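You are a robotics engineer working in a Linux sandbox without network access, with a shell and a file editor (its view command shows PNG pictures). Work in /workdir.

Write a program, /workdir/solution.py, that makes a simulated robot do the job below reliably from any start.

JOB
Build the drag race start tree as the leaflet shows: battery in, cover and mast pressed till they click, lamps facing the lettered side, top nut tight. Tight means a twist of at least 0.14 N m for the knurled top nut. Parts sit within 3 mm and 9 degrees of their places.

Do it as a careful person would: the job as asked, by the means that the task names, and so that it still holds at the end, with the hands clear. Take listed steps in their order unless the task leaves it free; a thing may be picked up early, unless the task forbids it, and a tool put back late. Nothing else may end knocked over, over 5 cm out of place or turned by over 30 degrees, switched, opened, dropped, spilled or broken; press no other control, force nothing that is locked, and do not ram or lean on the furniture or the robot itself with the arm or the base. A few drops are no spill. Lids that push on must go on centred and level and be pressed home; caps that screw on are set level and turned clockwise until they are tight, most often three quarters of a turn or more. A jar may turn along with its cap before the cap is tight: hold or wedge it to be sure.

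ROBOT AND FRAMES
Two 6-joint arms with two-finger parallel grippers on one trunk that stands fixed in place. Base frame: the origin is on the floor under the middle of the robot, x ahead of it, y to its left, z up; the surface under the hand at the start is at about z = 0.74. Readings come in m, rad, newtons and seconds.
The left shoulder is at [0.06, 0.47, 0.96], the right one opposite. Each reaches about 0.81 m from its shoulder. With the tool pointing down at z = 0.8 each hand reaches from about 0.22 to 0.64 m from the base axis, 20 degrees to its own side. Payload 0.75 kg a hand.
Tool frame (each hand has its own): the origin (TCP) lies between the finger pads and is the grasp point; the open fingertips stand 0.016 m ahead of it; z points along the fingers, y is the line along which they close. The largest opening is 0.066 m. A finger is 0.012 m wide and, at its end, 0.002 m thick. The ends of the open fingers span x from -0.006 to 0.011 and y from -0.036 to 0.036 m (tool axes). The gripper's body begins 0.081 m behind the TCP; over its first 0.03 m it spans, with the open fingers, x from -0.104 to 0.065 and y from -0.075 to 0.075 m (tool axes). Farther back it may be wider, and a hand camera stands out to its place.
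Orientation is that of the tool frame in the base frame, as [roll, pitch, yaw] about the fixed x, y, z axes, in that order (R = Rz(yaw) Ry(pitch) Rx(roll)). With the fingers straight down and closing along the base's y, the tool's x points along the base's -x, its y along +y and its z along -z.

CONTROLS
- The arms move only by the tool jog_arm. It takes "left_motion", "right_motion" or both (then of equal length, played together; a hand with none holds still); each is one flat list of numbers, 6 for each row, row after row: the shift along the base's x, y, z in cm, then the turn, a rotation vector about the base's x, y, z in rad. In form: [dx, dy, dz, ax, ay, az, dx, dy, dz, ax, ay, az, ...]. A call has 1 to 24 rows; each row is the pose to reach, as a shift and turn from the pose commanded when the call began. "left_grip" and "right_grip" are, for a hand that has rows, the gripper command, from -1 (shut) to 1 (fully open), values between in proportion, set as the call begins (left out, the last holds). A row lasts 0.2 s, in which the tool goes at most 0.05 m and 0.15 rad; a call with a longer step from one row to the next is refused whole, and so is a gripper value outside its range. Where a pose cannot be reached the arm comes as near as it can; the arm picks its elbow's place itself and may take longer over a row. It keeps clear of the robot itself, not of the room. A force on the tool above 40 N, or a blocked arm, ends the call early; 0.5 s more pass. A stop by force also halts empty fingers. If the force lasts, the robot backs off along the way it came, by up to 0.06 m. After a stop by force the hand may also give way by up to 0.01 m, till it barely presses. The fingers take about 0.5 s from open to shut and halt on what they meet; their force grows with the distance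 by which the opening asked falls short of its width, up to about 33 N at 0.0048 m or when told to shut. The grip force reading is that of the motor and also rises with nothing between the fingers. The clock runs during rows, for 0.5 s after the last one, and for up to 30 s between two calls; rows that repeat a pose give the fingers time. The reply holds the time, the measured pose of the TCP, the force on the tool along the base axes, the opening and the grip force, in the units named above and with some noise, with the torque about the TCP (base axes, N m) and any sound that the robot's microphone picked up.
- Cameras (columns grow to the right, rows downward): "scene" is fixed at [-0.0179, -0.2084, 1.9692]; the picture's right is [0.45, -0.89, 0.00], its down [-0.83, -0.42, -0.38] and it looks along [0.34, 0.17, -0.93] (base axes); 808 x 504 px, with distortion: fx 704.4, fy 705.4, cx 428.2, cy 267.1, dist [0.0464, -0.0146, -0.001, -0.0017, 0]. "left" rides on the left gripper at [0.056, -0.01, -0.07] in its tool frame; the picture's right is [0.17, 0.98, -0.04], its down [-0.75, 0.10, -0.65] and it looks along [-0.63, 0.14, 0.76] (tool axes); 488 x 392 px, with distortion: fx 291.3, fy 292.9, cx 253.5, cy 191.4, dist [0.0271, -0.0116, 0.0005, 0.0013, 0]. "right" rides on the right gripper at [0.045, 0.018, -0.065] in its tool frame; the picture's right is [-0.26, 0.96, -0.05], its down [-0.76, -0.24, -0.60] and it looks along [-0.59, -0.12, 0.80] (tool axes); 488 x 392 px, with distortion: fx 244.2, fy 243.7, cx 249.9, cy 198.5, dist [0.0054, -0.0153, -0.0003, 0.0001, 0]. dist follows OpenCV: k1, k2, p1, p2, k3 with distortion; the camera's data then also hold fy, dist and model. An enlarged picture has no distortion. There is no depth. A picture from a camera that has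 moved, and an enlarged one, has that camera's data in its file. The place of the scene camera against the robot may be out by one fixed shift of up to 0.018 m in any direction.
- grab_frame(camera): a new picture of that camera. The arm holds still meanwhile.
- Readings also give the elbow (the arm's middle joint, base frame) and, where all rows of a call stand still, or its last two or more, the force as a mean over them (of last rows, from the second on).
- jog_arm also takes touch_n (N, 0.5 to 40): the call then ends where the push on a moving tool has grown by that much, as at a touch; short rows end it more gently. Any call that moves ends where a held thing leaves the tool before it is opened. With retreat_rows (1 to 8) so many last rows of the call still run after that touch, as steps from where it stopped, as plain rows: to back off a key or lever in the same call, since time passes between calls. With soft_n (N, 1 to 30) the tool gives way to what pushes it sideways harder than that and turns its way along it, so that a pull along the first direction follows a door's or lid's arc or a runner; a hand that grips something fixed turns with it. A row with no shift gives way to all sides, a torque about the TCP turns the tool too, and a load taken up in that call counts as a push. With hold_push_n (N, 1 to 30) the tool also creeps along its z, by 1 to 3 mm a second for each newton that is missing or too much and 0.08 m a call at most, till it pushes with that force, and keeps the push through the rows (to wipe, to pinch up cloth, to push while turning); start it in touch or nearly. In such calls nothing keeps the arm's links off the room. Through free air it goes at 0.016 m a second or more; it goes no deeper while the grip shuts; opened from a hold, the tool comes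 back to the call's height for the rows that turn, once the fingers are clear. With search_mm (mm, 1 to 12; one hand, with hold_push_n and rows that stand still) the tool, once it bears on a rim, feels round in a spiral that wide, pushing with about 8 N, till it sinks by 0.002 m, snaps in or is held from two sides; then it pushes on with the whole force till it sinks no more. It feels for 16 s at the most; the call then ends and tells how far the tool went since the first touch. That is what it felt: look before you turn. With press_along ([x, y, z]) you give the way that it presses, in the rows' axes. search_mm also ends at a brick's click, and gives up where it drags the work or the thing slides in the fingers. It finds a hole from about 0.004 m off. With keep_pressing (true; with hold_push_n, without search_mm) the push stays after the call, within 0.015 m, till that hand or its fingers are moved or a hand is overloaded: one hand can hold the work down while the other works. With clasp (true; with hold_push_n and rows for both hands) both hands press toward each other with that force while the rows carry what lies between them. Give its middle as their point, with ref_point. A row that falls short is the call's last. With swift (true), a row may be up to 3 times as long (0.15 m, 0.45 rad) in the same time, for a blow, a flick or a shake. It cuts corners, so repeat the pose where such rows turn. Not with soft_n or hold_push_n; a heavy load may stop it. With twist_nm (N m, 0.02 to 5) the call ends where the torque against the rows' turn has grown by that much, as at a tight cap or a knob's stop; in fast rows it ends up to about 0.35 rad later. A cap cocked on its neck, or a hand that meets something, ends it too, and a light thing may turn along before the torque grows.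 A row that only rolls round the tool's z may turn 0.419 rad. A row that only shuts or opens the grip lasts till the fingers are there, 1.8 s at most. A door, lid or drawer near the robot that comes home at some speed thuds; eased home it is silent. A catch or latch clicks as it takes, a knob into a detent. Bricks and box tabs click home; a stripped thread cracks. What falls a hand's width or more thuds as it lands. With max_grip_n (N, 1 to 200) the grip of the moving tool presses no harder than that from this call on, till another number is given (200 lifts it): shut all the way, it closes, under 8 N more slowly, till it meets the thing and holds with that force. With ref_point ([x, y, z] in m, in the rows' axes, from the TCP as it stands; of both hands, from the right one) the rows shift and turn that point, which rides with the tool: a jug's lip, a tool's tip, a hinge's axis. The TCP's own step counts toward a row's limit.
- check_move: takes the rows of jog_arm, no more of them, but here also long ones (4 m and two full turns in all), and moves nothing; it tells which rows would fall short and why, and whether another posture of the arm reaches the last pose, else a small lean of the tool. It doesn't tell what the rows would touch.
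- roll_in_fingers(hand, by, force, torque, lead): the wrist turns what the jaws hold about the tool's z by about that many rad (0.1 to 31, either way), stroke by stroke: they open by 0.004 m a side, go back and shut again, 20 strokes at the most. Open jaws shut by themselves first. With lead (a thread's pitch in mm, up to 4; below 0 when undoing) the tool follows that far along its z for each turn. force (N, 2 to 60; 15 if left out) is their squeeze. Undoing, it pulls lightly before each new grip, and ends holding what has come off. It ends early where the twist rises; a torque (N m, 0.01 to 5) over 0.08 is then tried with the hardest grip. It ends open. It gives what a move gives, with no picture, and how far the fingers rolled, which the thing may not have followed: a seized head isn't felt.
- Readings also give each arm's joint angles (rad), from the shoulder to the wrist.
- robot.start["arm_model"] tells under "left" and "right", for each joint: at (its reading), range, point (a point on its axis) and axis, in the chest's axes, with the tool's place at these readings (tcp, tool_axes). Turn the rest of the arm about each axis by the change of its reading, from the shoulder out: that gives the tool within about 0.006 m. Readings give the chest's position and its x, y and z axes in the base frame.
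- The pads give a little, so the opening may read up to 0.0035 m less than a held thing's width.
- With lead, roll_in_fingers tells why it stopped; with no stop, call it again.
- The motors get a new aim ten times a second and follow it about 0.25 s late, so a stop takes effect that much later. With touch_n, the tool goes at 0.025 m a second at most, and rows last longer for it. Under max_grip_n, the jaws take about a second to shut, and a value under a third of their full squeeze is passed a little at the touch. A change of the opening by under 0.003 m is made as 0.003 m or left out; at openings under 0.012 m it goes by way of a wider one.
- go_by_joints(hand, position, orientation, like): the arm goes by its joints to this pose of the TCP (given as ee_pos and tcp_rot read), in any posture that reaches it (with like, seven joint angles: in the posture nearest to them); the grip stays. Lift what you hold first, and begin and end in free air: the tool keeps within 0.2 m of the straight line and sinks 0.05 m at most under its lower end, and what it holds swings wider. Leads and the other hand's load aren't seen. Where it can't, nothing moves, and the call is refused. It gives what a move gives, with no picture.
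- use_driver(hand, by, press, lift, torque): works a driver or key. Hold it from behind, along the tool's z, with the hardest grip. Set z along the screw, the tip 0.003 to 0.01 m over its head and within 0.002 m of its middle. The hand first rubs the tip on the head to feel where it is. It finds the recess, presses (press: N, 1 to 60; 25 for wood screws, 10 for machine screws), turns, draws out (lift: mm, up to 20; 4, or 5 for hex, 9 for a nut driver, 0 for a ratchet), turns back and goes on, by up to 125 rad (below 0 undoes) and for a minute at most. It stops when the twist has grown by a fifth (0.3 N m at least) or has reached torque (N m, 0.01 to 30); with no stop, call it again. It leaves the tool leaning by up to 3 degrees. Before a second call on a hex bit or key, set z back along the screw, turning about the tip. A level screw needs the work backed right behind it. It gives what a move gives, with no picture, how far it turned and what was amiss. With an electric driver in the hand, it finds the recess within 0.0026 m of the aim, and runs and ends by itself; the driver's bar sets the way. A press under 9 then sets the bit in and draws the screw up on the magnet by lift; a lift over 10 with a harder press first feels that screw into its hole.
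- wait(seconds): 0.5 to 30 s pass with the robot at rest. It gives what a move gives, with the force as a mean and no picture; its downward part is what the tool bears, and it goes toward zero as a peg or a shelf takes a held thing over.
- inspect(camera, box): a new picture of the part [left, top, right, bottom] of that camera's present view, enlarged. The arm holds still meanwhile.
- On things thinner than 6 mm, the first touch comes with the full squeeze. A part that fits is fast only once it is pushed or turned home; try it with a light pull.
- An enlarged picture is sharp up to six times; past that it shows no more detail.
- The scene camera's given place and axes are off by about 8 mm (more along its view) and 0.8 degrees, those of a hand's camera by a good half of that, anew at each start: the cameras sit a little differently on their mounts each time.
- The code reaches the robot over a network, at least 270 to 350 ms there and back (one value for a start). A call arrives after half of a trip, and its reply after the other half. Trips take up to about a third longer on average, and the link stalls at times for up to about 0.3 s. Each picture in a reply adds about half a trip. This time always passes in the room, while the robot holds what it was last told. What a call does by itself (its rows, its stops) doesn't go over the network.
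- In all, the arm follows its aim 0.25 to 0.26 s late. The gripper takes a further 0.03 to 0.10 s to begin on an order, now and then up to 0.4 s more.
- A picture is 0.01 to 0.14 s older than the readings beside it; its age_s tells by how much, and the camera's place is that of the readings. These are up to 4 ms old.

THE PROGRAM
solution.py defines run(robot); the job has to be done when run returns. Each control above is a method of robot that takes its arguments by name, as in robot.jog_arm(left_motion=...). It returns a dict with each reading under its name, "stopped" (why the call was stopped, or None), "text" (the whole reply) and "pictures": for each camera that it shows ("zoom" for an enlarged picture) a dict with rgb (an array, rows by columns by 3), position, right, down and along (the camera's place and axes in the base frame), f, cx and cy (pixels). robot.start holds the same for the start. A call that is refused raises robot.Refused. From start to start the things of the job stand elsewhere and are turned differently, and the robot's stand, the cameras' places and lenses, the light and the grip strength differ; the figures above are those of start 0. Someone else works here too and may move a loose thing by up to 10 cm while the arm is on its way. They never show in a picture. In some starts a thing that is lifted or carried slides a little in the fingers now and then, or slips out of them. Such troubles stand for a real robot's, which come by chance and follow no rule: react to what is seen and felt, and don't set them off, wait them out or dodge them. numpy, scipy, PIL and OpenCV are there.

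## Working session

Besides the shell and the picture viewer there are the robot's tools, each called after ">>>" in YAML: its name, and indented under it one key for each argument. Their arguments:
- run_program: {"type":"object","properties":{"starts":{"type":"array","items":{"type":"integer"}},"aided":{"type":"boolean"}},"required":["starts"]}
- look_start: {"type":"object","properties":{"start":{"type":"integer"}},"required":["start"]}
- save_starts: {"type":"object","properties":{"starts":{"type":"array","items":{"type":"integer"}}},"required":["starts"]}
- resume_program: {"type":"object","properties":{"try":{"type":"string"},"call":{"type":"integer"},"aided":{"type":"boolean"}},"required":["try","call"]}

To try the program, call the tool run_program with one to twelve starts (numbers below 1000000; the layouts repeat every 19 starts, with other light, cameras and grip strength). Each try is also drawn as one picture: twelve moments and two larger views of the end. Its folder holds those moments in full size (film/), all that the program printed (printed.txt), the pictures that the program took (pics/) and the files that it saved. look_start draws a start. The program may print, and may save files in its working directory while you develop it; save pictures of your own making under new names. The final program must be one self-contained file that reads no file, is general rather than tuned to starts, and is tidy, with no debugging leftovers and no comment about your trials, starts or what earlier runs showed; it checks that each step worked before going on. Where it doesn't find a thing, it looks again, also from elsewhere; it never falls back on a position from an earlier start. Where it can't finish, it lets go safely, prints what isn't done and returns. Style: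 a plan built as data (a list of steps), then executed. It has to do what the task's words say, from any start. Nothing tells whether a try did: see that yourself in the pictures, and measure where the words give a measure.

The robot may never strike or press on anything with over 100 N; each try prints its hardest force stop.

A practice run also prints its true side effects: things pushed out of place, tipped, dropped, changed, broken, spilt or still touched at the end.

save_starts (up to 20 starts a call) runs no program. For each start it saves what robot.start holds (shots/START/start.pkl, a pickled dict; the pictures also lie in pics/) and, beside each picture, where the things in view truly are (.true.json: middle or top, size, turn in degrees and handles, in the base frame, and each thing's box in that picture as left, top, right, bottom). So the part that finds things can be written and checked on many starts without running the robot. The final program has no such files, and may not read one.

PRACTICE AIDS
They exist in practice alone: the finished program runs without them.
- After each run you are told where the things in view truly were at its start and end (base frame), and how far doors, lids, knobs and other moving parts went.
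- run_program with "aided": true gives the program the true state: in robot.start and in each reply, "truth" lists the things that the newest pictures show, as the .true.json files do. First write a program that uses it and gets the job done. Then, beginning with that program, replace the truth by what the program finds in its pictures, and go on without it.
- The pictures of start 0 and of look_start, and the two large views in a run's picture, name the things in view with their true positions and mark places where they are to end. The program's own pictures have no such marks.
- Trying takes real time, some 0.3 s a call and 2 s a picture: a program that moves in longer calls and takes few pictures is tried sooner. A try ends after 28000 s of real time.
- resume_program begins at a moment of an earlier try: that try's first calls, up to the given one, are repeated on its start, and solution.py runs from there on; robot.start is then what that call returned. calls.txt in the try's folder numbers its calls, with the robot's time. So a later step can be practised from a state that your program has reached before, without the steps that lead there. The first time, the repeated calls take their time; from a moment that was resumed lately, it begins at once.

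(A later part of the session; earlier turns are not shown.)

```bash
cd /workdir && cat src/g_plan.py
```

```text
# ---------------------------------------------------------------- choosing grasps, places and paths

HOVER = 45 * MM                 # the hand looks, and lifts to, this far over a grasp
LEAD_IN = 17 * MM               # a part is lined up this far over the place where it goes in
SLIDE_COST = 4.0                # of sliding the base at all
CARRY_COST = 3.0                # of carrying a thing once more, as against an awkward grasp
AWKWARD = 9.0                   # a move that costs more than this is near the edge of the arm's reach
STEEPEST = {NUT: 0.1, MAST: 1.1}    # how far the hand may lean as it puts such a part in
LEAFLET_LEAN = np.radians(22)


@dataclass
class Move:
    """One way to take a part from where it lies to a goal. Grasp and hold are the tool in the part's frame."""
    arm: Arm
    part: Part
    grasp: np.ndarray
    hold: np.ndarray
    width: float
    opening: float
    goal: np.ndarray
    cost: float
    fits: bool        # whether the goal is the part's seat


def cheapest(moves):
    return min((move for move in moves if move is not None), key=lambda move: move.cost, default=None)


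@lru_cache(maxsize=None)
def grasps(kind, scale):
    """Arrays of grasps, of the same grasps with the fingers square to the part, of widths and of costs."""
    rows = []
    back = shift(*-TIP * (0.2 if kind is NUT else 1, 1, 1))      # the nut has to lie on the wrist's own axis
    leans = (0,) if kind is BASE else (0, -0.2, 0.2)
    for way, width, point, most, cost in kind.grips:
        for pitch, lean, flip in product(np.radians(np.arange(-most, most + 1, 15)), leans, (0, np.pi)):
            hold = frame(about_z(way - QUARTER + flip) @ DOWN @ turn((0, pitch, 0)), np.array(point) * MM * scale)
            rows.append((hold @ frame(turn((lean, 0, 0))) @ back, hold @ back, width * MM * scale, cost + 20 * abs(lean)))
    return tuple(map(np.array, zip(*rows)))


def hover_height(part):
    return 2 * HOVER if part.kind is MAST else HOVER


class Planner:
    """Decides which arm takes a part, how, where it may be set down, and the way there."""

    def __init__(self, bench):
        self.bench = bench
        self.site = None            # where the base is to be moved

    @property
    def base_pose(self):
        return self.bench.base.pose if self.site is None else self.site

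    def boxes(self, part, ahead=False):
        """The other things: as they lie now, or as they will when it is the part's turn."""
        parts, boxes = self.bench.parts, []
        for other in parts:
            built = ahead and other is not self.bench.block and parts.index(other) < parts.index(part)
            pose = self.base_pose @ other.seat if built else other.pose
            if other is not part and pose is not None:
                boxes += [(pose, box) for box in other.boxes]
        return boxes

    def track(self):
        """The room that the base's plate needs all along the way to its site."""
        base = self.bench.base
        plate = base.boxes[0] + np.outer((-1, 1), (9, 9, 50)) * MM
        return [] if self.site is None else [(pose, plate) for pose in np.linspace(base.pose, self.site, 12)]

    def obstacles(self, part, ahead=False):
        """The other things, the table, the leaflet behind the mat, what stands beside it, and the robot's chest."""
        low, high = self.bench.low - self.bench.unseen, self.bench.high
        beside = min([low[1] - 0.06] + [other.place[1] - 0.07 for other in self.bench.parts if other.pose is not None])
        return Obstacles(self.boxes(part, ahead) + [
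            TABLE,
            (frame(turn((0, LEAFLET_LEAN, 0)), (high[0] + 0.01, 0, 0)), ((0, -1, 0), (0.2, 1, 0.31))),
            (np.eye(4), ((0, -1, 0), (1, beside, 0.095))),
            (self.bench.stand, ((-0.2, -0.35, 0), (0.18, 0.35, 0.85)))])

    def inset(self, points):
        """How far inside the mat's edge points lie."""
        return np.minimum(points[..., :2] - self.bench.low, self.bench.high - points[..., :2]).min(-1)

    def strain(self, arm, tools, level_view=False):
        """How awkward tool poses are for the arm and for its camera, which as a rule has to look down; infinite out of reach."""
        q = arm.calibration.joints(tools)
        tilt = np.arccos(np.clip(-tools[..., 2, 2], -1, 1))
        play = np.minimum(q - arm.chain.limits[:, 0], arm.chain.limits[:, 1] - q).min(-1)
        cameras = tools @ arm.mount
        sight = unit(cameras[..., :3, 2] - 0.25 * cameras[..., :3, 1])      # over the fingers
        spot = cameras[..., :3, 3] - sight * cameras[..., 2:3, 3] / np.minimum(sight[..., 2:], -0.1)
        fine = (play > 0.08) & (q[..., 2] > 0.28) & (q[..., 4] > 0.18) & (tilt < 1.25) & ((sight[..., 2] < -0.2) | level_view)
        cost = (2 * tilt + 5 * tilt ** 2 + 0.1 * np.abs(q[..., 5]) + 0.5 * np.clip(-self.inset(spot) / 0.05, 0, 1)
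                + sum(weight * np.maximum(excess, 0) for weight, excess in (
                    (1.5, 0.9 - q[..., 2]), (30, 0.45 - q[..., 2]), (20, 0.35 - q[..., 4]), (8, np.abs(q[..., 3]) - 1.5),
                    (6, 0.45 - play), (8, sight[..., 2] + 0.85))))
        return np.where(fine, cost, np.inf)

    def transfer(self, arm, part, start, goals, worth, around, fitting=False):
        """The cheapest move to one of the goals, each with its own added cost, among the obstacles round either end."""
        picks, holds, widths, costs = grasps(part.kind, part.scale)
        above = np.array([shift(z=rise) for rise in (0, hover_height(part))])
        over = np.array([shift(z=rise) for rise in (part.release, part.entry + LEAD_IN)]) if fitting else above
        if fitting:
            costs = np.where((holds[:, 2, 2] < -np.cos(STEEPEST.get(part.kind, 0.3))) & (costs < CARRY_COST), costs, np.inf)
        fallen = tilt_of(start) > 0.4
        costs = costs + self.strain(arm, above[:, None] @ start @ picks, fallen).max(0)
        best = None
        for k in np.argsort(costs):
            if costs[k] + worth.min() >= (np.inf if best is None else best.cost):
                break
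            totals = costs[k] + worth + self.strain(arm, over[:, None] @ goals @ holds[k], fallen and not fitting).max(0)
            for spare in (14 * MM, 8 * MM):
                opening = min(widths[k] + spare, FULL_WIDTH)
                spheres = hand_spheres(opening)
                room = around[0].room(arm, arm.calibration.joints(above @ start @ picks[k]), spheres).min()
                for g in np.argsort(totals)[:8 if room > MM and opening > widths[k] + 3 * MM else 0]:
                    if totals[g] >= (np.inf if best is None else best.cost):
                        break
                    there = around[1].room(arm, arm.calibration.joints(over @ goals[g] @ holds[k]), spheres).min()
                    cost = totals[g] + 4 * MM / room + 8 * MM / (opening - widths[k])
                    if there > 0 and (best is None or cost < best.cost):
                        best = Move(arm, part, picks[k], holds[k], widths[k], opening, goals[g], cost, fitting)
        return best

    def fitting(self, part, start=None, around=None):
        """The best move that takes the part straight to its seat."""
        goals = self.base_pose @ part.seat @ part.twins
        around = around or self.obstacles(part, ahead=True)
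        return cheapest(self.transfer(arm, part, part.pose if start is None else start, goals, np.zeros(len(goals)),
                                      (around, around), fitting=True) for arm in self.bench.arms)

    def spots(self, merit_of, count):
        """The best places on the mat by some merit, a little apart from each other."""
        spots = np.array(list(product(*map(np.arange, self.bench.low, self.bench.high, (0.01, 0.01)), (0.01,))))
        spots = spots[np.argsort(-merit_of(spots))]
        for _ in range(count):
            yield spots[0, :2]
            spots = spots[norm(spots - spots[0]) > 0.03]

    def ferrying(self, part):
        """The best move to a free spot from which the part can be fitted.

        A part that lies upside down gets half way, and a fallen one may be let go leaning, to tip the rest of the way.
        """
        now, ahead = self.obstacles(part), self.obstacles(part, ahead=True)
        things = Obstacles(self.boxes(part) + self.boxes(part, ahead=True) + self.track())
        socket = apply(self.base_pose, self.bench.mast.seat[:3, 3])
        builder = min(self.bench.arms, key=lambda arm: norm(arm.shoulder - socket))
        half_way = part.pose[2, 2] < -0.3
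        on_side = half_way or part.kind is MAST
        face, fallen = turn((-QUARTER * on_side, 0, 0)), tilt_of(part.pose) > 0.4
        leans = np.array([(0, 0, 0), (0.5, 0, 0), (-0.5, 0, 0), (0, 0.5, 0), (0, -0.5, 0)])
        leans = leans[:1 if part.kind is MAST or not fallen else 2 if half_way else None]
        yaws = np.arange(0, 6 if on_side or fallen else part.kind.period - 0.001, np.pi / 6)
        moves = []
        for arm in self.bench.arms:
            if self.strain(arm, part.pose @ grasps(part.kind, part.scale)[0]).min() == np.inf:
                continue

            def merit_of(spots):
                own, other = (norm((spots - one.shoulder)[:, :2]) for one in (arm, builder))
                return (np.minimum(things.distance(spots), 0.06) + np.minimum(self.inset(spots), 0.055)
                        + 0.3 * np.minimum(norm(spots - socket), 0.12) - 0.02 * norm(spots - part.place)
                        - 0.2 * np.maximum(own - 0.55, 0) - np.maximum(own - 0.66, 0) - np.maximum(other - 0.55, 0))

            goals, worth = [], []
            for spot, yaw in product(self.spots(merit_of, 8), yaws):
                goal = part.lying(about_z(yaw) @ face, spot)
                points = part_spheres(part, goal)[:, :3]
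                room = min(things.distance(points).min(), self.inset(points).min() + 5 * MM)
                onward = None if half_way or room < 10 * MM else self.fitting(part, goal, ahead)
                if onward or ((half_way or self.site is not None) and room >= 10 * MM):
                    for lean, twin in product(leans, part.twins):
                        goals.append(part.lying(about_z(yaw) @ turn(lean) @ face, spot) @ twin)
                        worth.append(20 * MM / room + 8 * norm(lean) + (onward.cost if onward else 4 * CARRY_COST))
            if goals:
                moves.append(self.transfer(arm, part, part.pose, np.array(goals), np.array(worth), (now, now)))
        return cheapest(moves)

    def unblocking(self, part):
        """A move that takes away one of the things next to a part."""
        others = self.bench.standing(part, self.bench.block, *self.bench.tree())
        for away, _, other in sorted((norm((other.place - part.place)[:2]), k, other) for k, other in enumerate(others)):
            move = self.ferrying(other) if away < 0.09 else None
            if move is not None and norm((move.goal - part.pose)[:2, 3]) > away + 0.015:
                return move
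        return None

    def next_move(self, part, ferried):
        """The move that fits the part, or one that prepares for that; None if there is neither."""
        direct = self.fitting(part)
        if direct is not None and (ferried or direct.cost < 2 * CARRY_COST):
            return direct
        detour = self.ferrying(part)
        if direct is not None and (detour is None or direct.cost < detour.cost + CARRY_COST):
            return direct
        return detour or self.unblocking(part)

    def shut_in(self, part):
        """Whether the growing tree will keep both hands from taking the part where it lies."""
        around = (self.obstacles(part, ahead=True),) * 2
        return not any(self.transfer(arm, part, part.pose, part.pose[None], np.zeros(1), around) for arm in self.bench.arms)

    def in_the_way(self):
        """The things that the base would come too near on the way to its site."""
        track = self.track()
        if not track:
            return []
        here, swept = Obstacles(track[:1]), Obstacles(track)
        things = ((part, part_spheres(part, part.pose)[:, :3]) for part in self.bench.standing(*self.bench.tree()))
        return [part for part, points in things if swept.distance(points).min() < min(7 * MM, here.distance(points).min() - MM)]

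    def work(self, part, blocked=False):
        """The cost of fitting a loose part with the base at its site."""
        around = self.obstacles(part, ahead=True)
        direct = None if blocked else self.fitting(part, None, around)
        cost = direct.cost if direct else np.inf
        if part.kind is MAST:
            return min(cost + 3 * max(cost - AWKWARD, 0), 6 * AWKWARD)
        nearby = self.fitting(part, shift(z=part.release) @ self.base_pose @ part.seat, around) if cost > CARRY_COST else None
        return min(cost, nearby.cost + CARRY_COST) if nearby else cost

    def work_left(self):
        blocked = self.in_the_way()
        return sum(self.work(part, part in blocked) for part in self.bench.standing(self.bench.block, *self.bench.tree()))

    def sliding(self):
        """The move that slides the base to its site."""
        base, around = self.bench.base, self.obstacles(self.bench.base)
        return cheapest(self.transfer(arm, base, base.pose, self.site[None], np.zeros(1), (around, around))
                        for arm in self.bench.arms)

    def rehearse(self, site):
        """Go through the job in thought with the base at a site; gives the number of parts that it gets stuck on."""
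        bench, self.site = self.bench, site
        before, stuck = [(part, part.pose, part.seated) for part in bench.parts], 0
        for part in self.in_the_way():
            move = self.ferrying(part)
            stuck += len(bench.parts) * (move is None)
            part.pose = move.goal if move else None
        bench.put(bench.base, self.base_pose)
        self.site = None
        for part in bench.standing(bench.block, *bench.tree()):
            for ferried in range(4):
                move = self.next_move(part, ferried)
                if move is None or move.fits:
                    break
                move.part.pose = move.goal
            stuck += not (move is not None and move.fits or self.shut_in(part))
            part.pose, part.seated = bench.base.pose @ part.seat, True
        for part, pose, seated in before:
            part.pose, part.seated = pose, seated
        return stuck

    def choose_site(self):
        """Set the site to the nearest place where the tree is easy to build; None if the base may stay."""
        bench, base = self.bench, self.bench.base
        self.site = None
        choices = [(self.work_left() - SLIDE_COST, None)]
        ways = lattice(0.4, 0.015)
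        sockets = apply(base.pose, bench.mast.seat[:3, 3]) + ways
        arms = sorted(bench.arms, key=lambda arm: norm(arm.shoulder - bench.mast.place))
        by_mast, by_other = (abs(norm((sockets - arm.shoulder)[:, :2]) - 0.435) < 0.1 for arm in arms)
        inset = self.inset(apply(base.pose, base.corners) + ways[:, None]).min(1)
        sites = []
        for k in np.flatnonzero((by_mast | by_other) & (inset > 5 * MM) & (norm(ways) > 0.025)):
            self.site = shift(*ways[k]) @ base.pose
            blocked, move = self.in_the_way(), self.sliding()
            if move is not None and bench.block not in blocked:
                cost = 30 * norm(ways[k]) + len(blocked) + move.cost + (0 if by_mast[k] else 4 * CARRY_COST)
                sites.append((cost + self.work(bench.mast), cost, self.site))
        for _, cost, self.site in sorted(sites, key=lambda entry: entry[0]):
            if len(choices) < 12 and all(norm((self.site - site)[:3, 3]) > 0.02 for _, site in choices[1:]):
                choices.append((cost + self.work_left(), self.site))
        tried = []
        for _, site in sorted(choices, key=lambda entry: entry[0]):
            tried.append((self.rehearse(site), site))
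            if not tried[-1][0]:
                break
        self.site = min(tried, key=lambda entry: entry[0])[1]

    def parking(self, arm):
        """A posture beside the robot in which the arm hides little of the table from the scene camera."""
        side, eye = np.sign(arm.chain.shoulder[1]), self.bench.scene_given[:3, 3]
        q = arm.chain.joints(np.array([upright(arm.chain.shoulder, side * heading) @ frame(DOWN, (reach, 0, rise))
                                       for heading, reach, rise in product((1.4, 1.9), (0.31, 0.22), (0.07, 0.24))]))
        elbows, wrists, tools = arm.chain.links(q)
        bones = np.linspace([arm.chain.shoulder + 0 * elbows, elbows, wrists], [elbows, wrists, tools[:, :3, 3]], 6) - eye
        along = np.maximum(bones @ unit(WORK_AREA - eye).T, 0)
        covered = (norm(bones)[..., None] ** 2 - along ** 2 < 0.08 ** 2).any((0, 1)).mean(1)
        return q[np.argmin(covered + 0.02 * np.arange(len(q)))]

    def lookouts(self, arm, skew):
        """Poses from which the hand's camera looks over the mat, all turned by the skew."""
        unseen = self.bench.unseen * (0, 1)
        low, high = self.bench.low - unseen + 0.06, self.bench.high + unseen - 0.1
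        near = np.clip(arm.shoulder[:2], low, high)
        for spot, swing, height in ((near, 0, 0.25), ((high[0], near[1]), 0.3, 0.22), ((low + high) / 2, -0.7, 0.23)):
            way = spot - arm.shoulder[:2]
            spot = arm.shoulder[:2] + unit(way) * np.clip(norm(way), 0.3, 0.5)
            way = (low + high) / 2 + (0.05, 0) - spot
            heading = np.arctan2(way[1], way[0]) - (swing - skew) * np.sign(arm.chain.shoulder[1])
            yield frame(about_z(heading) @ DOWN, (*spot, height))

    def viewpoint(self, arm, tool):
        """A pose near the tool's from which the camera sees, past the held part, the place where that goes in."""
        part = self.bench.held
        mouth, around = self.bench.mouth(part), self.obstacles(part)
        in_hand = finger_solids(arm.width) + part.shape.placed(arm.load)
        spheres = np.vstack([hand_spheres(arm.width), part_spheres(part, arm.load)])
        ways = np.array(list(product((12, 0, -12, -24, -36, -48), (0, -15, 15, -30, 30)))) * MM @ unit(tool[:2, :2].T)
        poses = np.array([shift(*way, rise) @ tool for way, rise in product(ways, (0, 20 * MM))])
        view, seen = View(self.bench.link.start["pictures"][arm.name]), np.zeros(len(poses))
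        for k, pose in enumerate(poses):
            view.pose = pose @ arm.mount
            rows = mouth.seen(view.eye, self.bench.base.pose, in_hand.placed(pose, 1.08).solids)
            seen[k] = rows[view.shows(apply(self.bench.base.pose, rows[:, :3]), 20), 9].sum()
        q = arm.calibration.joints(poses)
        seen[(q[:, 2] < 0.22) | (around.room(arm, q, spheres) < 4 * MM)] = 0
        return poses[np.argmax(seen / (seen.max() + 1) - 6 * norm((poses - tool)[:, :3, 3]))]

    def workable(self, arm, seat):
        """Whether the held part, as it now sits in the fingers, can be brought to this seat."""
        part = self.bench.held
        tools = np.array([shift(z=rise) for rise in (part.release, part.entry + 9 * MM)]) @ seat @ inverse(arm.load)
        q = arm.calibration.joints(tools)
        return (q[:, 2].min() > 0.22 and self.obstacles(part).room(arm, q, hand_spheres(arm.width)).min() > -2 * MM
                and np.pi - tilt_of(tools[0]) < STEEPEST.get(part.kind, 0.3) + 0.2)

    def hooks(self, arm, seat):
        """The corners by which the held cover can be hooked on, the easiest first: way out, point and lean."""
        hooks = []
        for out in rectangle(1, 1, 0):
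            corner = out * (self.bench.held.corners.max(0) - 3 * MM)
            lean = shift(*corner) @ frame(turn((-0.06 * out[1], 0.1 * out[0], 0))) @ shift(*-corner)
            hooks.append((seat @ lean @ inverse(arm.load), (out, corner, lean)))
        hooks.sort(key=lambda entry: -arm.calibration.joints(entry[0])[2])
        return [hooks[0][1]] + [hook for tool, hook in hooks[1:] if self.strain(arm, tool) < np.inf]

    def pressing(self, seat, height):
        """The arm and the upright pose with which it can best press on a point over a seat."""
        tools = [seat @ upright(height * UP, side * QUARTER) @ frame(DOWN) @ shift(*-TIP) for side in range(4)]
        return min(product(self.bench.arms, tools), key=lambda entry: (
            self.strain(entry[0], shift(z=HOVER) @ entry[1]), norm(entry[0].shoulder - seat[:3, 3])))

    @staticmethod
    def raised(arm, pose, height):
        """A tool pose lifted to a height, and drawn in if that takes it out of reach."""
        pose = shift(z=max(height - pose[2, 3], 0)) @ pose
        wrist = pose[:3, 3] - arm.chain.hand * pose[:3, 2] - arm.shoulder
        return shift(*-unit(wrist[:2]) * max(norm(wrist[:2]) - np.sqrt(0.597 ** 2 - wrist[2] ** 2), 0)) @ pose

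    def path(self, arm, goal):
        """Joint readings that lead over everything in the way: high with an empty hand, else as low as is safe."""
        held = self.bench.held
        spheres = hand_spheres(arm.width if held else FULL_WIDTH)
        if held:
            spheres = np.vstack([spheres, part_spheres(held, arm.load)])
        around, ends = self.obstacles(held), np.array([arm.pose, goal])
        best = -np.inf, None
        levels = np.arange(0.06 if held else 0.22, 0.36, 0.04)
        for heights in sorted(product(levels, levels), key=sum):
            first, last = (self.raised(arm, *end) for end in zip(ends, heights))
            rise = arm.line(first, 0.02)
            path = np.vstack([rise, arm.arc(rise[-1], arm.calibration.joints(last)), arm.line(goal, 0.02, last)])
            dense = np.linspace(path[:-1], path[1:], 2, endpoint=False).reshape(-1, 6)
            away = norm(arm.calibration.tool(dense)[:, None, :3, 3] - ends[:, :3, 3])
            wanted = around.room(arm, arm.calibration.joints(ends), spheres) - 3 * MM + 0.1 * away
            spare = (around.room(arm, dense, spheres) - np.minimum(wanted.min(1), 15 * MM)).min()
            best = max(best, (spare, path), key=lambda entry: entry[0])
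            if spare >= 0:
                break
        return best[1]
```

```bash
cd /workdir && cat src/e_arm.py src/i_run.py
```

```text
# ---------------------------------------------------------------- the arms

HALF_PLAY = np.array([5.0, 11.5, 7.5, 2.5, 2.5, 4.5]) * 1e-3     # each joint's friction band, rad
RUN_UP = np.array([8, 7, 9, 8, -16, 14]) * 1e-3                  # and its last stretch of way to a fine position
STIFFNESS = np.array([43.0, 265.0, 227.0, 78.0, 37.0, 10.4])     # of each joint's servo, N m/rad
MOST_LAG = 0.035                                                 # of a joint behind its command in free air, rad
MOVING = [0, 1, 3, 4, 5, 6]                                      # the six real joints among the seven read
TIP = np.array([3.4, 0.0, 15.5]) * MM                            # middle between the fingertips, tool frame
FULL_WIDTH = 66 * MM
CAMERA_SLACK = (6 * MM,) * 3 + (0.008,) * 3 + (FIXED,)


class Trouble(Exception):
    """A step did not work out as planned."""


class Chain:
    """Closed-form kinematics of one arm: a waist, two links and a three-axis wrist."""

    def __init__(self, model, chest):
        points, tcp = apply(chest, model["point"]), apply(chest, model["tcp"])
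        self.shoulder = points[1]
        self.upper, self.fore = norm(points[3] - points[1]), norm(points[5] - points[3])
        self.hand = norm(tcp - points[5])
        q = self.joints(frame(np.array(model["tool_axes"]).T, tcp))
        axes = gap(self.tool(q), self.tool(q + 0.01 * np.eye(6)))[:, 3:]
        self.signs = np.sign((axes * np.array(model["axis"])[MOVING]).sum(1))
        self.zero = q - self.signs * np.array(model["at"])[MOVING]
        self.limits = np.sort([self.angles(ends) for ends in np.array(model["range"]).T], axis=0).T

    def angles(self, readings):
        return self.signs * readings[MOVING] + self.zero

    @staticmethod
    def _swing(about_z, about_y):
        cz, sz, cy, sy = np.cos(about_z), np.sin(about_z), np.cos(about_y), np.sin(about_y)
        return np.stack([cz * cy, -sz, cz * sy, sz * cy, cz, sz * sy, -sy, 0 * sy, cy], -1).reshape(cz.shape + (3, 3))

    def links(self, q):
        """Elbow, wrist and tool pose for one set of joint angles or for an array of sets."""
        fore = self._swing(q[..., 0], q[..., 1] + q[..., 2])
        elbow = self.shoulder + self.upper * self._swing(q[..., 0], q[..., 1])[..., 2]
        wrist = elbow + self.fore * fore[..., 2]
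        tool = np.zeros(q.shape[:-1] + (4, 4)) + np.eye(4)
        tool[..., :3, :3] = fore @ self._swing(q[..., 3], q[..., 4]) @ self._swing(q[..., 5], 0 * q[..., 5])
        tool[..., :3, 3] = wrist + self.hand * tool[..., :3, 2]
        return elbow, wrist, tool

    def tool(self, q):
        return self.links(q)[2]

    def joints(self, tool):
        """Joint angles for tool poses; out of reach, the elbow comes out straight."""
        to = tool[..., :3, 3] - self.hand * tool[..., :3, 2] - self.shoulder
        bend = (norm(to) ** 2 - self.upper ** 2 - self.fore ** 2) / (2 * self.upper * self.fore)
        elbow = np.arccos(np.clip(bend, -1, 1))
        waist = np.arctan2(to[..., 1], to[..., 0])
        shoulder = np.arctan2(norm(to[..., :2]), to[..., 2]) - np.arctan2(
            self.fore * np.sin(elbow), self.upper + self.fore * np.cos(elbow))
        rest = np.swapaxes(self._swing(waist, shoulder + elbow), -1, -2) @ tool[..., :3, :3]
        return np.stack([waist, shoulder, elbow, np.arctan2(rest[..., 1, 2], rest[..., 0, 2]),
                         np.arccos(np.clip(rest[..., 2, 2], -1, 1)),
                         np.arctan2(rest[..., 2, 1], -rest[..., 2, 0])], -1)

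    @staticmethod
    def burden(q):
        """How much of its greatest load by gravity each joint bears."""
        level, plumb = np.sin(q[..., 1] + q[..., 2]), np.cos(q[..., 1] + q[..., 2])
        roll, pitch = q[..., 3], q[..., 4]
        elbow = level + 0.25 * (level * np.cos(pitch) + plumb * np.cos(roll) * np.sin(pitch))
        return np.stack([0 * roll, 0.6 * np.sin(q[..., 1]) + 0.4 * elbow, elbow, -level * np.sin(roll) * np.sin(pitch),
                         plumb * np.sin(pitch) + level * np.cos(roll) * np.cos(pitch), 0 * roll], -1)


class Calibration:
    """Where the tool truly is over the mat for given joint readings, learned from the hand's pictures."""

    SPREAD = np.r_[[0.015] * 3, 0.008, 0.008, 0.04,      # the robot's stand
                   [0.001] * 3, 0.008, 0.008, 0.04,      # the tool on the wrist
                   FIXED, [0.03] * 4, FIXED,             # the joints' zeros
                   FIXED, [0.02] * 4, FIXED]             # the joints' give under gravity
    NOISE = np.r_[[0.7 * MM] * 3, [0.003] * 3]

    def __init__(self, chain, stand):
        self.chain, self.stand = chain, stand
        self.values = np.zeros(len(self.SPREAD))
        self.doubt = np.diag(self.SPREAD ** 2)
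        self.touch_up = np.eye(4)
        self.samples = []

    def _ends(self, values):
        pivot = shift(*self.chain.shoulder)
        return nudged(self.stand @ pivot, values[:6]) @ inverse(pivot), nudged(self.touch_up, values[6:12])

    def links(self, q, values=None):
        values = self.values if values is None else values
        stand, mount = self._ends(values)
        elbow, wrist, tool = self.chain.links(q + values[12:18] + values[18:] * self.chain.burden(q))
        return apply(stand, elbow), apply(stand, wrist), stand @ tool @ mount

    def tool(self, q, values=None):
        return self.links(q, values)[2]

    def joints(self, tool):
        stand, mount = self._ends(self.values)
        true = self.chain.joints(inverse(stand) @ tool @ inverse(mount))
        q = true
        for _ in range(3):
            q = true - self.values[12:18] - self.values[18:] * self.chain.burden(q)
        return q

    def _slopes(self, q):
        here = self.tool(q)
        return np.stack([gap(here, self.tool(q, self.values + step)) for step in 1e-5 * np.eye(len(self.values))], -1) / 1e-5

    def uncertainty(self, q):
        slopes = self._slopes(q)[:2]
        return float(np.sqrt(np.trace(slopes @ self.doubt @ slopes.T)))

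    def learn(self, q, tool):
        self.samples = [sample for sample in self.samples if norm(sample[0] - q) > 0.05] + [(q, tool)]
        angles, tools = map(np.array, zip(*self.samples))
        self.touch_up = np.eye(4)
        for leeway in (1e3, 4.0, 4.0):
            miss = gap(self.tool(angles), tools) / self.NOISE
            trust = 1 / np.sqrt(1 + (norm(miss)[:, None] / leeway) ** 2)
            slopes = (self._slopes(angles) * (trust / self.NOISE)[..., None]).reshape(-1, len(self.values))
            self.doubt = np.linalg.inv(slopes.T @ slopes + np.diag(self.SPREAD ** -2))
            self.values += self.doubt @ (slopes.T @ (trust * miss).ravel() - self.values / self.SPREAD ** 2)
        self.touch_up = inverse(self.tool(q)) @ tool


class Link:
    """The line to the robot: keeps the newest readings and what the microphone has heard."""

    def __init__(self, robot):
        self.robot, self.start, self.readings = robot, robot.start, robot.start
        self.clicks = 0

    def call(self, control, **arguments):
        try:
            reply = getattr(self.robot, control)(**arguments)
        except self.robot.Refused as refusal:
            raise Trouble(f"{control} was refused: {refusal}") from refusal
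        if "left_ee_pos" in reply:
            self.readings = reply
        self.clicks += any(sound in reply["text"].partition("heard")[2] for sound in ("snap", "click"))
        return reply

    def picture(self, camera, pose, points=None):
        """The camera's whole view, or an enlargement of the part that shows the points."""
        whole = View(self.start["pictures"][camera])
        whole.pose = pose
        low, high = np.zeros(2), whole.size
        if points is not None:
            pixels = np.clip(whole.project(points), 0, whole.size)
            size = whole.size * np.clip((np.ptp(pixels, axis=0) / whole.size).max() * 1.15, 1 / 6, 1)
            low = np.clip((pixels.min(0) + pixels.max(0) - size) / 2, 0, whole.size - size)
            high = low + size
        view = View(self.call("inspect", camera=camera, box=np.r_[low, high].astype(int).tolist())["pictures"]["zoom"])
        view.pose = pose
        return view


class Arm:
    """One arm: its readings, its hand camera, and moves that allow for the joints' sag and friction."""

    SAG = np.array([0.0, 0.026, 0.010, 0.004, 0.008, 0.0])

    def __init__(self, link, name):
        self.link, self.name = link, name
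        self.chain = Chain(link.start["arm_model"][name], shift(*link.start["chest position"]))
        self.calibration = Calibration(self.chain, np.eye(4))
        self.mount = inverse(self.chain.tool(self.q)) @ View(link.start["pictures"][name]).given
        self.mount_known = False
        self.load = np.eye(4)          # the pose of what it holds, in the tool frame
        self.side = np.zeros(6)        # where in its friction band each joint's command lies, -1 to 1
        self.bias = np.zeros(6)
        self.aim = self._commands(self.q, self.side)

    def reading(self, what):
        return np.asarray(self.link.readings[f"{self.name}_{what}"], float)

    @property
    def q(self):
        return self.chain.angles(self.reading("joint angles"))

    @property
    def pose(self):
        return self.calibration.tool(self.q)

    @property
    def width(self):
        return float(self.reading("width"))

    @property
    def shoulder(self):
        return apply(self.calibration.stand, self.chain.shoulder)

    def picture(self, points=None):
        return self.link.picture(self.name, self.pose @ self.mount, points)

    def _commands(self, q, side):
        return q - self.SAG * self.chain.burden(q) + self.bias + side * HALF_PLAY

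    def _levers(self, point):
        """How a point that rides with the tool moves with each joint."""
        tools = self.calibration.tool(self.q + 1e-5 * np.eye(6)) @ shift(*point)
        return (tools[:, :3, 3] - apply(self.pose, point)) / 1e-5

    def send(self, commands, width=None, **options):
        """Play rows of joint commands."""
        if width is not None:
            options[f"{self.name}_grip"] = float(np.clip(2 * width / FULL_WIDTH - 1, -1, 1))
        commands = np.clip(np.unwrap([self.aim, *commands], axis=0)[1:], *self.chain.limits.T)
        for batch in np.array_split(commands, -(-len(commands) // 24)):
            rows = gap(self.chain.tool(self.aim), self.chain.tool(batch)) * (100, 100, 100, 1, 1, 1)
            reply = self.link.call("jog_arm", **{f"{self.name}_motion": rows.round(5).ravel().tolist()}, **options)
            self.aim = batch[-1]
            if reply["stopped"]:
                self.resume()
                raise Trouble(f"the {self.name} arm was stopped: {reply['stopped']}")

    def resume(self):
        """Take up the command anew after the robot has changed it by itself."""
        self.side, self.bias = np.zeros(6), np.zeros(6)
        self.aim = self._commands(self.q, self.side)

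    def grip(self, width, rows=1):
        self.send([self.aim] * rows, width)

    def _relearn(self, start):
        """After a move in free air, what is left between command and reading is the joints' own lag."""
        lead = self.aim - self._commands(self.q, 0)
        moved = ((self.q - start) * self.side > 0.001) | (np.abs(self.q - start) > 0.03)
        self.side = np.where(moved & (np.abs(self.side) > 0.99), self.side, np.clip(lead / HALF_PLAY, -1, 1))
        self.bias = np.clip(self.bias + lead - self.side * HALF_PLAY, -MOST_LAG, MOST_LAG)

    def follow(self, path, width=None):
        """Run through joint readings, a row each."""
        start = last = self.q
        commands = []
        for q in path:
            self.side = np.clip(self.side + (q - last) / 0.0007, -1, 1)
            commands.append(self._commands(q, self.side))
            last = q
        self.send(commands + commands[-1:] * 2, width)
        self._relearn(start)

    def line(self, goal, step, start=None):
        """Joint readings along the straight way to a tool pose."""
        start = self.pose if start is None else start
        way = gap(start, goal)
        rows = int(max(norm(way[:3]) / step, norm(way[3:]) / min(8 * step, 0.1))) + 1
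        return self.calibration.joints(np.array([nudged(start, way * (row + 1) / rows) for row in range(rows)]))

    def arc(self, start, end):
        """Joint readings along the way by the joints between two postures, easing in and out."""
        rows = 2
        while True:
            share = np.linspace(0, 1, rows + 1)
            path = start + np.outer(share - 0.04 * np.sin(2 * np.pi * share), end - start)
            steps = gap(self.chain.tool(path[:-1]), self.chain.tool(path[1:]))
            if norm(steps[:, :3]).max() < 0.03 and norm(steps[:, 3:]).max() < 0.11:
                return path[1:]
            rows += 1 + rows // 8

    def glide(self, goal, step=8 * MM):
        self.follow(self.line(goal, step))

    def rub(self, goal, force, point):
        """Glide slowly to a pose while a point that rides with the tool pushes with a force."""
        path, give = self.line(goal, MM), self._levers(point) @ force / STIFFNESS
        self.side = np.clip((path[-1] - self.q) / 0.01 + give / HALF_PLAY, -1, 1)
        commands = self._commands(path, self.side) + give
        self.send([*commands, commands[-1], commands[-1]])

    def _shifted(self, way):
        """The command moved without any turn, which is the finest move that the arm has."""
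        return self.chain.joints(shift(*way @ self.calibration.stand[:3, :3]) @ self.chain.tool(self.aim))

    def _level(self, command, like):
        """The command with its wrist set so that the tool points as in another."""
        way = self.chain.links(command)[1] - self.chain.links(like)[1]
        return self.chain.joints(shift(*way) @ self.chain.tool(like))

    def home_in(self, goal, point=TIP, within=0.5 * MM):
        """Set the tool in free air; False if it bears on something instead.

        Every joint comes in from the same side each time, so that its lag repeats.
        """
        self.side = np.sign(RUN_UP)
        command = self._commands(self.calibration.joints(goal), self.side)
        for attempt in range(12):
            back = command - RUN_UP - 2.6 * self.side * HALF_PLAY
            self.send([(self.aim + back) / 2, back, back, command - RUN_UP,
                       *(self._level(command - RUN_UP * share, command) for share in (0.65, 0.3, 0, 0))])
            if self.reading("ft_force")[2] > 10:
                return False
            lead = command - self._commands(self.q, self.side)
            self.bias = np.clip(self.bias + lead / min(attempt + 1, 4), -MOST_LAG, MOST_LAG)
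            miss = gap(self.pose @ shift(*point), goal @ shift(*point)) / (1 + 0.06 * attempt)
            if norm(miss[:2]) < within and abs(miss[2]) < 2 * MM and np.abs(miss[3:] / (2, 2, 1)).max() < 0.006:
                break
            command = self._commands(self.calibration.joints(goal), self.side)
        return True

    def lower(self, depth, step=2 * MM):
        """Go straight down from where home_in has set the tool."""
        rows = [self._shifted(-UP * down) for down in np.linspace(0, depth, 2 + int(abs(depth) / step))[1:]]
        self.send(rows + rows[-1:])

    def sink_to(self, height):
        for _ in range(2):
            if self.pose[2, 3] > height + 0.8 * MM:
                self.lower(self.pose[2, 3] - height, 3 * MM)

    def press(self, *forces, point=TIP):
        """Push with each of these forces in turn on what the tool bears against."""
        q, levers, rows = self.q, self._levers(point), [self.aim]
        for force in forces:
            give = levers @ force / STIFFNESS
            self.side = np.clip(give / HALF_PLAY * 4, -1, 1)
            goal = self._commands(q, self.side) + give
            rows += list(np.linspace(rows[-1], goal, 2 + int(norm(goal - rows[-1]) / 0.015))[1:])
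        self.send(rows[1:] + rows[-1:] * 2)

    def drag(self, way):
        """Draw a thing that is too heavy to lift over the table, learning the force that this takes."""
        start, force = self.pose, 3 * UP + 2 * unit(way)
        for _ in range(20 + int(norm(way) / (8 * MM))):
            done = (self.pose - start)[:3, 3] @ unit(way)
            if done > norm(way) - 3 * MM:
                return
            goal = shift(*unit(way) * min(done + 12 * MM, norm(way) + 3 * MM)) @ start
            q = self.calibration.joints(goal)
            self.side = np.clip((q - self.q) / 0.005, -1, 1)
            command = self._commands(q, self.side) + self._levers(TIP) @ force / STIFFNESS
            self.send([*np.linspace(self.aim, command, 4)[1:], command])
            force[:2] += 150 * (goal - self.pose)[:2, 3]
            if norm(force) > 25:
                break
        raise Trouble("what the hand holds does not slide")

    def roll(self, angle):
        """Turn the wrist's last joint alone."""
        self.send(self.aim + np.outer(np.linspace(0, angle, 4)[1:], np.eye(6)[5]))

# ---------------------------------------------------------------- the plan

LAMPS = ("red", "green", "amber", "amber", "amber", "white")     # from the foot of the mast up
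TREE_TOP = PLATE_TOP + MAST_TOP
TRIES = 8


@dataclass
class Step:
    task: str
    action: Callable
    part: Part = None


def make_plan():
    return [
        Step("find the parts", Builder.survey),
        Step("bring the base within reach", Builder.make_room),
        Step("lay the battery in its bay", Builder.lay_in, Part("battery", BATTERY, "blue", (BAY_X, -0.8, BAY_FLOOR), BAY_TOP)),
        Step("press the cover on till it clicks", Builder.click_in, Part("cover", COVER, None, (BAY_X, 0, PLATE_TOP), BAY_TOP)),
        Step("press the mast in till it clicks", Builder.click_in, Part("mast", MAST, None, (SOCKET_X, 0, PLATE_TOP), SOCKET_TOP)),
        *(Step(f"slide on lamp pod {level + 1} ({tint})", Builder.lay_in,
               Part(f"{tint} pod", POD, tint, (SOCKET_X, 0, SOCKET_TOP + level * POD_HEIGHT), TREE_TOP))
          for level, tint in enumerate(LAMPS)),
        Step("screw the top nut tight", Builder.screw_on,
             Part("nut", NUT, "amber", (SOCKET_X, 0, SOCKET_TOP + len(LAMPS) * POD_HEIGHT), TREE_TOP)),
    ]


def carry_out(builder, step):
    for attempt in range(TRIES):
        try:
            if attempt:
                builder.recover()
            step.action(builder, step.part)
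            return True
        except Exception as trouble:
            print(f"{step.task}: {trouble}")
    return False


def run(robot):
    plan = make_plan()
    builder = Builder(robot, [step.part for step in plan if step.part])
    for index, step in enumerate(plan):
        if not carry_out(builder, step):
            print("Not done: " + "; ".join(step.task for step in plan[index:]))
            carry_out(builder, Step("let go", lambda *_: builder.recover()))
            break
    carry_out(builder, Step("take the hands clear", lambda *_: builder.use(None)))
```

```bash
cd /workdir && cat src/d_shapes.py; cat dev/t47.py; cat dev/sm
```

```text
# ---------------------------------------------------------------- the kit's parts, in mm at nominal size
# In each part's frame z is up from its underside and -y is the front, as it sits on the finished tree.

PLATE_TOP, SOCKET_TOP, SOCKET_X = 17.8, 37.8, -28.0
BAY_FLOOR, BAY_TOP, BAY_X = 18.8, 22.6, 42.05
POD_HEIGHT, MAST_SHOULDER, MAST_NECK, MAST_TOP = 21.0, 143.3, 145.9, 158.6
BLOCK_TOP, BLOCK_FLOOR = 27.9, 5.0


def base_shape():
    shape = Shape(2.0)
    shape.prism(rectangle(70.2, 40.1, 2), rectangle(70.2, 40.1, PLATE_TOP - 2), (0.2, 0, 0.4))
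    shape.prism(rectangle(70.2, 40.1, PLATE_TOP - 2), rectangle(68.2, 38.1, PLATE_TOP), (0, 0, 0.3))
    shape.prism(*(rectangle(14.05, 14.05, z, SOCKET_X) for z in (PLATE_TOP, SOCKET_TOP)), (0.3, 0.5, 0.7))
    shape.loop(rectangle(6.2, 6.2, SOCKET_TOP, SOCKET_X), -1, 2)
    for half_x, half_y, inside in ((16.3, 27.3, -1), (13.9, 24.9, 1)):
        shape.loop(rectangle(half_x, half_y, BAY_TOP, BAY_X))
        shape.loop(rectangle(half_x, half_y, PLATE_TOP, BAY_X), inside)
    for side in (-1, 1):
        shape.solid(*(rectangle(1.2, 27.3, z, BAY_X + side * 15.1) for z in (PLATE_TOP - 1, BAY_TOP)))
        shape.solid(*(rectangle(16.3, 1.2, z, BAY_X, side * 26.1) for z in (PLATE_TOP - 1, BAY_TOP)))
    return shape


def battery_shape():
    """A chamfered block with a white band at the terminals' end and "9V" printed on top."""
    shape = Shape()
    lower, upper = (np.array([(a * x, 1.4 + b * y, z) for a, b in ((-1, -1), (1, -1), (1, 1), (-1, 1))
                              for x, y in ((13.3, 21.2), (11.6, 22.9))[::a * b]]) for z in (1.7, 15.7))
    shape.prism(lower, upper, (0.5, 0.3, 0.7))
    shape.prism(upper, rectangle(11.6, 21.2, 17.4, y=1.4), (0, 0, 0.5))
    for side in (-1, 1):
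        shape.line((-11.6, -10.4, 8.7 + side * 8.8), (11.6, -10.4, 8.7 + side * 8.8), (0, 1, 0), 2)
        shape.line((side * 13.3, -10.4, 1.7), (side * 13.3, -10.4, 15.7), (0, 1, 0))
        shape.line((3.8 + side, 3.6, 17.6), (3.8 + side * 4.3, 12.8, 17.6), (side, 0, 0), 1.5)
        shape.line((3.8 + side * 2.4, 12.8, 17.6), (3.8 + side * 4.3, 12.8, 17.6), (0, 1, 0), 3)
    shape.line((2.8, 3.6, 17.6), (4.8, 3.6, 17.6), (0, -1, 0), 3)
    shape.loop(circle(1, 17.6, 14) * (3.45, 4.85, 1) + (-4.2, 8.15, 0), 1, 2)
    return shape


def cover_shape():
    shape = Shape()
    shape.prism(rectangle(19.7, 30.7, 0), rectangle(19.7, 30.7, 22.9), (0.6, 1, 1))
    shape.loop(rectangle(16.7, 27.7, 0))
    for vent in range(-3, 4):
        shape.loop(rectangle(12.1, 0.7, 23.1, y=4.0 * vent), -1, 0.6)
    return shape


def mast_shape():
    shape = Shape(2.0)
    shape.prism(rectangle(6, 6, 0), rectangle(6, 6, MAST_SHOULDER), (3, 1, 1))
    shape.prism(rectangle(6, 6, MAST_SHOULDER), rectangle(3.2, 3.2, MAST_NECK), (0, 1, 1))
    shape.solid(circle(2.2, MAST_NECK), circle(2.2, MAST_TOP))
    shape.loop(circle(2.2, MAST_TOP, 12))
    for side in (-1, 1):
        shape.line((0, 0, MAST_NECK), (0, 0, MAST_TOP), radius=side * 2.85)
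    return shape


def block_shape():
    shape = Shape(2.0)
    shape.prism(rectangle(22, 22, 0), rectangle(22, 22, BLOCK_TOP))
    return shape


def pod_shape():
    shape = Shape()
    shape.prism(rectangle(29.1, 11.05, 0), rectangle(29.1, 11.05, 20.9), (0.3, 0.5, 0.6))
    shape.loop(rectangle(6.3, 6.3, 20.9), -1, 0.6)
    for side in (-1, 1):
        shape.loop(rectangle(9.15, 9.65, POD_HEIGHT, side * 18.5), 1, 1.5)
        foot, rim, *dome = (circle(radius, -11.05 - proud, 16)[:, [0, 2, 1]] + (side * 18.5, 0, 10.45)
                            for radius, proud in ((9, -1), (9, 2), (7.2, 2), (5, 5), (1.5, 6.6)))
        shape.loop(rim, 0, 1)
        shape.solid(foot, rim)
        shape.solid(*(ring[::2] for ring in dome))
        centre = np.array([side * 18.5, -9.95, 10.45])
        for way in circle(0.01, 0, 32):
            shape.line(centre, centre + way, radius=8.1)
    return shape


def nut_shape():
    shape = Shape()
    shape.prism(circle(13.45, 0, 48), circle(13.45, 16, 48), (0.8, 0, 1))
    shape.loop(circle(2.8, 0, 12), -1, 2)
    for side in (-1, 1):
        shape.line((0, 0, 3), (0, 0, 15), weight=0.4, radius=side * 13.55)
    return shape


def finger_shape(width):
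    """The outlines of the fingertips as the hand's own camera sees them, in the tool frame."""
    shape = Shape()
    for side in (-1, 1):
        corners = np.array([[-1.0, -0.1, 14.3], [7.8, -0.1, 14.5], [8.5, 0.8, 16.2],
                            [-11.5, 2.85, -15], [13.1, 2.9, -15], [14.8, 14.6, -15]])
        corners = (corners + (0, width / MM / 2, 0)) * (1, side, 1)
        shape.solid(corners, corners[[2, 5]] + corners[[0, 3]] - corners[[1, 4]])
        for start, end, weight in ((0, 1, 3), (0, 3, 1), (2, 5, 1)):
            shape.line(corners[start], corners[end], unit(corners.mean(0) - corners[[start, end]].mean(0)), weight)
    return shape


def finger_solids(width):
    """The fingers at full length, as they hide things from a camera."""
    shape = Shape()
    for side in (-1, 1):
        shape.solid(*(rectangle(half_x, half_y, z, x, side * (width / MM / 2 + y))
                      for half_x, half_y, z, x, y in ((5, 0.6, 15.5, 3.5, 0.5), (26, 14, -55, 0, 19))))
    return shape


def hand_spheres(width):
    """Centres and radii of spheres that cover the fingers, the gripper's body, its camera and the wrist."""
    spheres = []
    for z, half, radius in ((14.5, 5, 1.5), (10, 6.5, 2), (4, 8, 3), (-4, 10.5, 4.5), (-14, 13.5, 6.5),
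                            (-27, 17, 9), (-43, 22, 11), (-62, 25, 14)):
        for side, across in product((-1, 1), (-1, 0, 1)):
            spheres.append((2.5 + 0.05 * z + across * (half - radius), side * (width / MM / 2 + radius + 0.05 * (14.5 - z)), z, radius))
    spheres += [(x, y, -96, 19) for x in (-12, 5, 22) for y in np.linspace(-62, 62, 8)]
    spheres += [(x, y, -124, 30) for x in (-45, -65, -85) for y in (-6, 6)]
    spheres += [(52, y, z, 20) for y in (-12, 12) for z in (-74, -96)]
    spheres += [(0, 0, z, 40) for z in (-125, -150, -175, -200)]
    return np.array(spheres) * MM


@dataclass(frozen=True, eq=False)
class Kind:
    """What is known of one sort of part; lengths in mm."""
    shape: Shape
    boxes: tuple            # (low, high) corners of the boxes that cover it
    period: float           # the turn about z after which it is the same again
    grips: tuple = ()       # (direction of closing about z, width, point for the fingertips, most tilt in degrees, cost)
    paint: tuple = ()       # points on its coloured surfaces


QUARTER = np.pi / 2
BASE = Kind(base_shape(), (((-70, -40, 0), (70, 40, PLATE_TOP)), ((-42, -14, 0), (-14, 14, SOCKET_TOP)),
                           ((26, -27, 0), (58, 27, BAY_TOP))), 4 * QUARTER,
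            ((0, 28.1, (SOCKET_X, 0, 25), 45, 0), (QUARTER, 28.1, (SOCKET_X + 4, 0, 25), 45, 2)),
            tuple(product((-55, 0, 15), (-28, 0, 28), (PLATE_TOP,))))
BATTERY = Kind(battery_shape(), (((-13.3, -24.3, 0), (13.3, 24.3, 17.4)),), 4 * QUARTER,
               ((0, 26.6, (0, 0, 8.7), 180, 0), (QUARTER, 48.6, (0, 0, 8.7), 180, 6)),
               tuple(product((-10, 10), (-7, 0, 20), (0, 17.4))) + tuple(product((-13.3, 13.3), (-5, 8, 20), (9,))))
COVER = Kind(cover_shape(), (((-19.7, -30.7, 0), (19.7, 30.7, 23)),), 2 * QUARTER,
             ((0, 39.4, (0, 0, 11.5), 180, 0), (QUARTER, 61.4, (0, 0, 11.5), 180, 8)))
MAST = Kind(mast_shape(), (((-6, -6, 0), (6, 6, MAST_NECK)), ((-3, -3, 0), (3, 3, MAST_TOP))), QUARTER,
            tuple((way, 12, (0, 0, height), 105, cost) for way in (0, QUARTER) for height, cost in ((85, 0), (120, 1))))
BLOCK = Kind(block_shape(), (((-22, -22, 0), (22, 22, BLOCK_TOP)),), QUARTER)
POD = Kind(pod_shape(), (((-29.1, -11.05, 0), (29.1, 11.05, POD_HEIGHT)), ((-27, -18, 2), (-10, 0, 19)),
                         ((10, -18, 2), (27, 0, 19))), 4 * QUARTER,
           ((QUARTER, 22.1, (0, 0, 11), 15, 0), (QUARTER, 22.1, (0, 0, 15.5), 45, 3), (0, 58.2, (0, 0, 10.5), 180, 2)),
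           tuple(product((-23, -14, 14, 23), (-5, 5), (POD_HEIGHT,))) + tuple(product((-21, -16, 16, 21), (-16,), (6, 15))))
NUT = Kind(nut_shape(), (((-13.5, -13.5, 0), (13.5, 13.5, 20)),), 0.01,
           tuple((way, 27, (0, 0, 4.5), 180, 0) for way in np.arange(6) * np.pi / 6),
           tuple(product((-7, 7), (-7, 7), (0, 19))))

TINTS = {"red": (0.81, -0.3, -0.51), "green": (-0.66, 0.75, -0.09), "amber": (0.52, 0.28, -0.8),
         "blue": (-0.6, -0.18, 0.78), "white": (0, 0, 0)}
# corner-first statistics
import glob,re,numpy as np,sys
def vec(l): return np.array(re.search(r'\] +\S+(?: \d+)? \[([^\]]*)\]',l).group(1).split(),float)
for d in sorted(sum((glob.glob('/workdir/runs/%s_start*'%r) for r in sys.argv[1:]),[])):
    L=[l for l in open(d+'/trace.txt') if re.search(r'\] +(lower|WIGGLE|rub|press \d+) ',l)]; out=[]
    for i,l in enumerate(L):
        if ' rub ' in l:
            a,b,c,e=vec(L[i-2]),vec(L[i-1]),vec(l),vec(L[i+1])
            out.append('%.1f>%.1f d%.1f e%.1f z%.1f'%(a[2],b[2],np.hypot(*(b-a)[:2]),np.hypot(*c[:2]),e[2]))
    if out: print(d[-12:-9]+'/'+d[-3:],' | '.join(out))
#!/bin/bash
# sm run : troubles and final twist of each start of a run
for d in /workdir/runs/$1_start*; do echo "--- ${d##*start} $(grep TWIST $d/trace.txt | tail -1 | sed 's/  */ /g' | cut -c1-22) $(grep 'SEAT nut' $d/trace.txt | tail -1 | sed 's/  */ /g' | cut -d' ' -f4-)"; grep -E "PRINT|heard: [^s]|heard: s[^n]" $d/trace.txt | grep -v -e END -e "Not done" | sed 's/PRINT [^:]*: //; s/; the commanded.*//' | cut -c1-120 | uniq -f1 -c | sed 's/  */ /g'; done
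```

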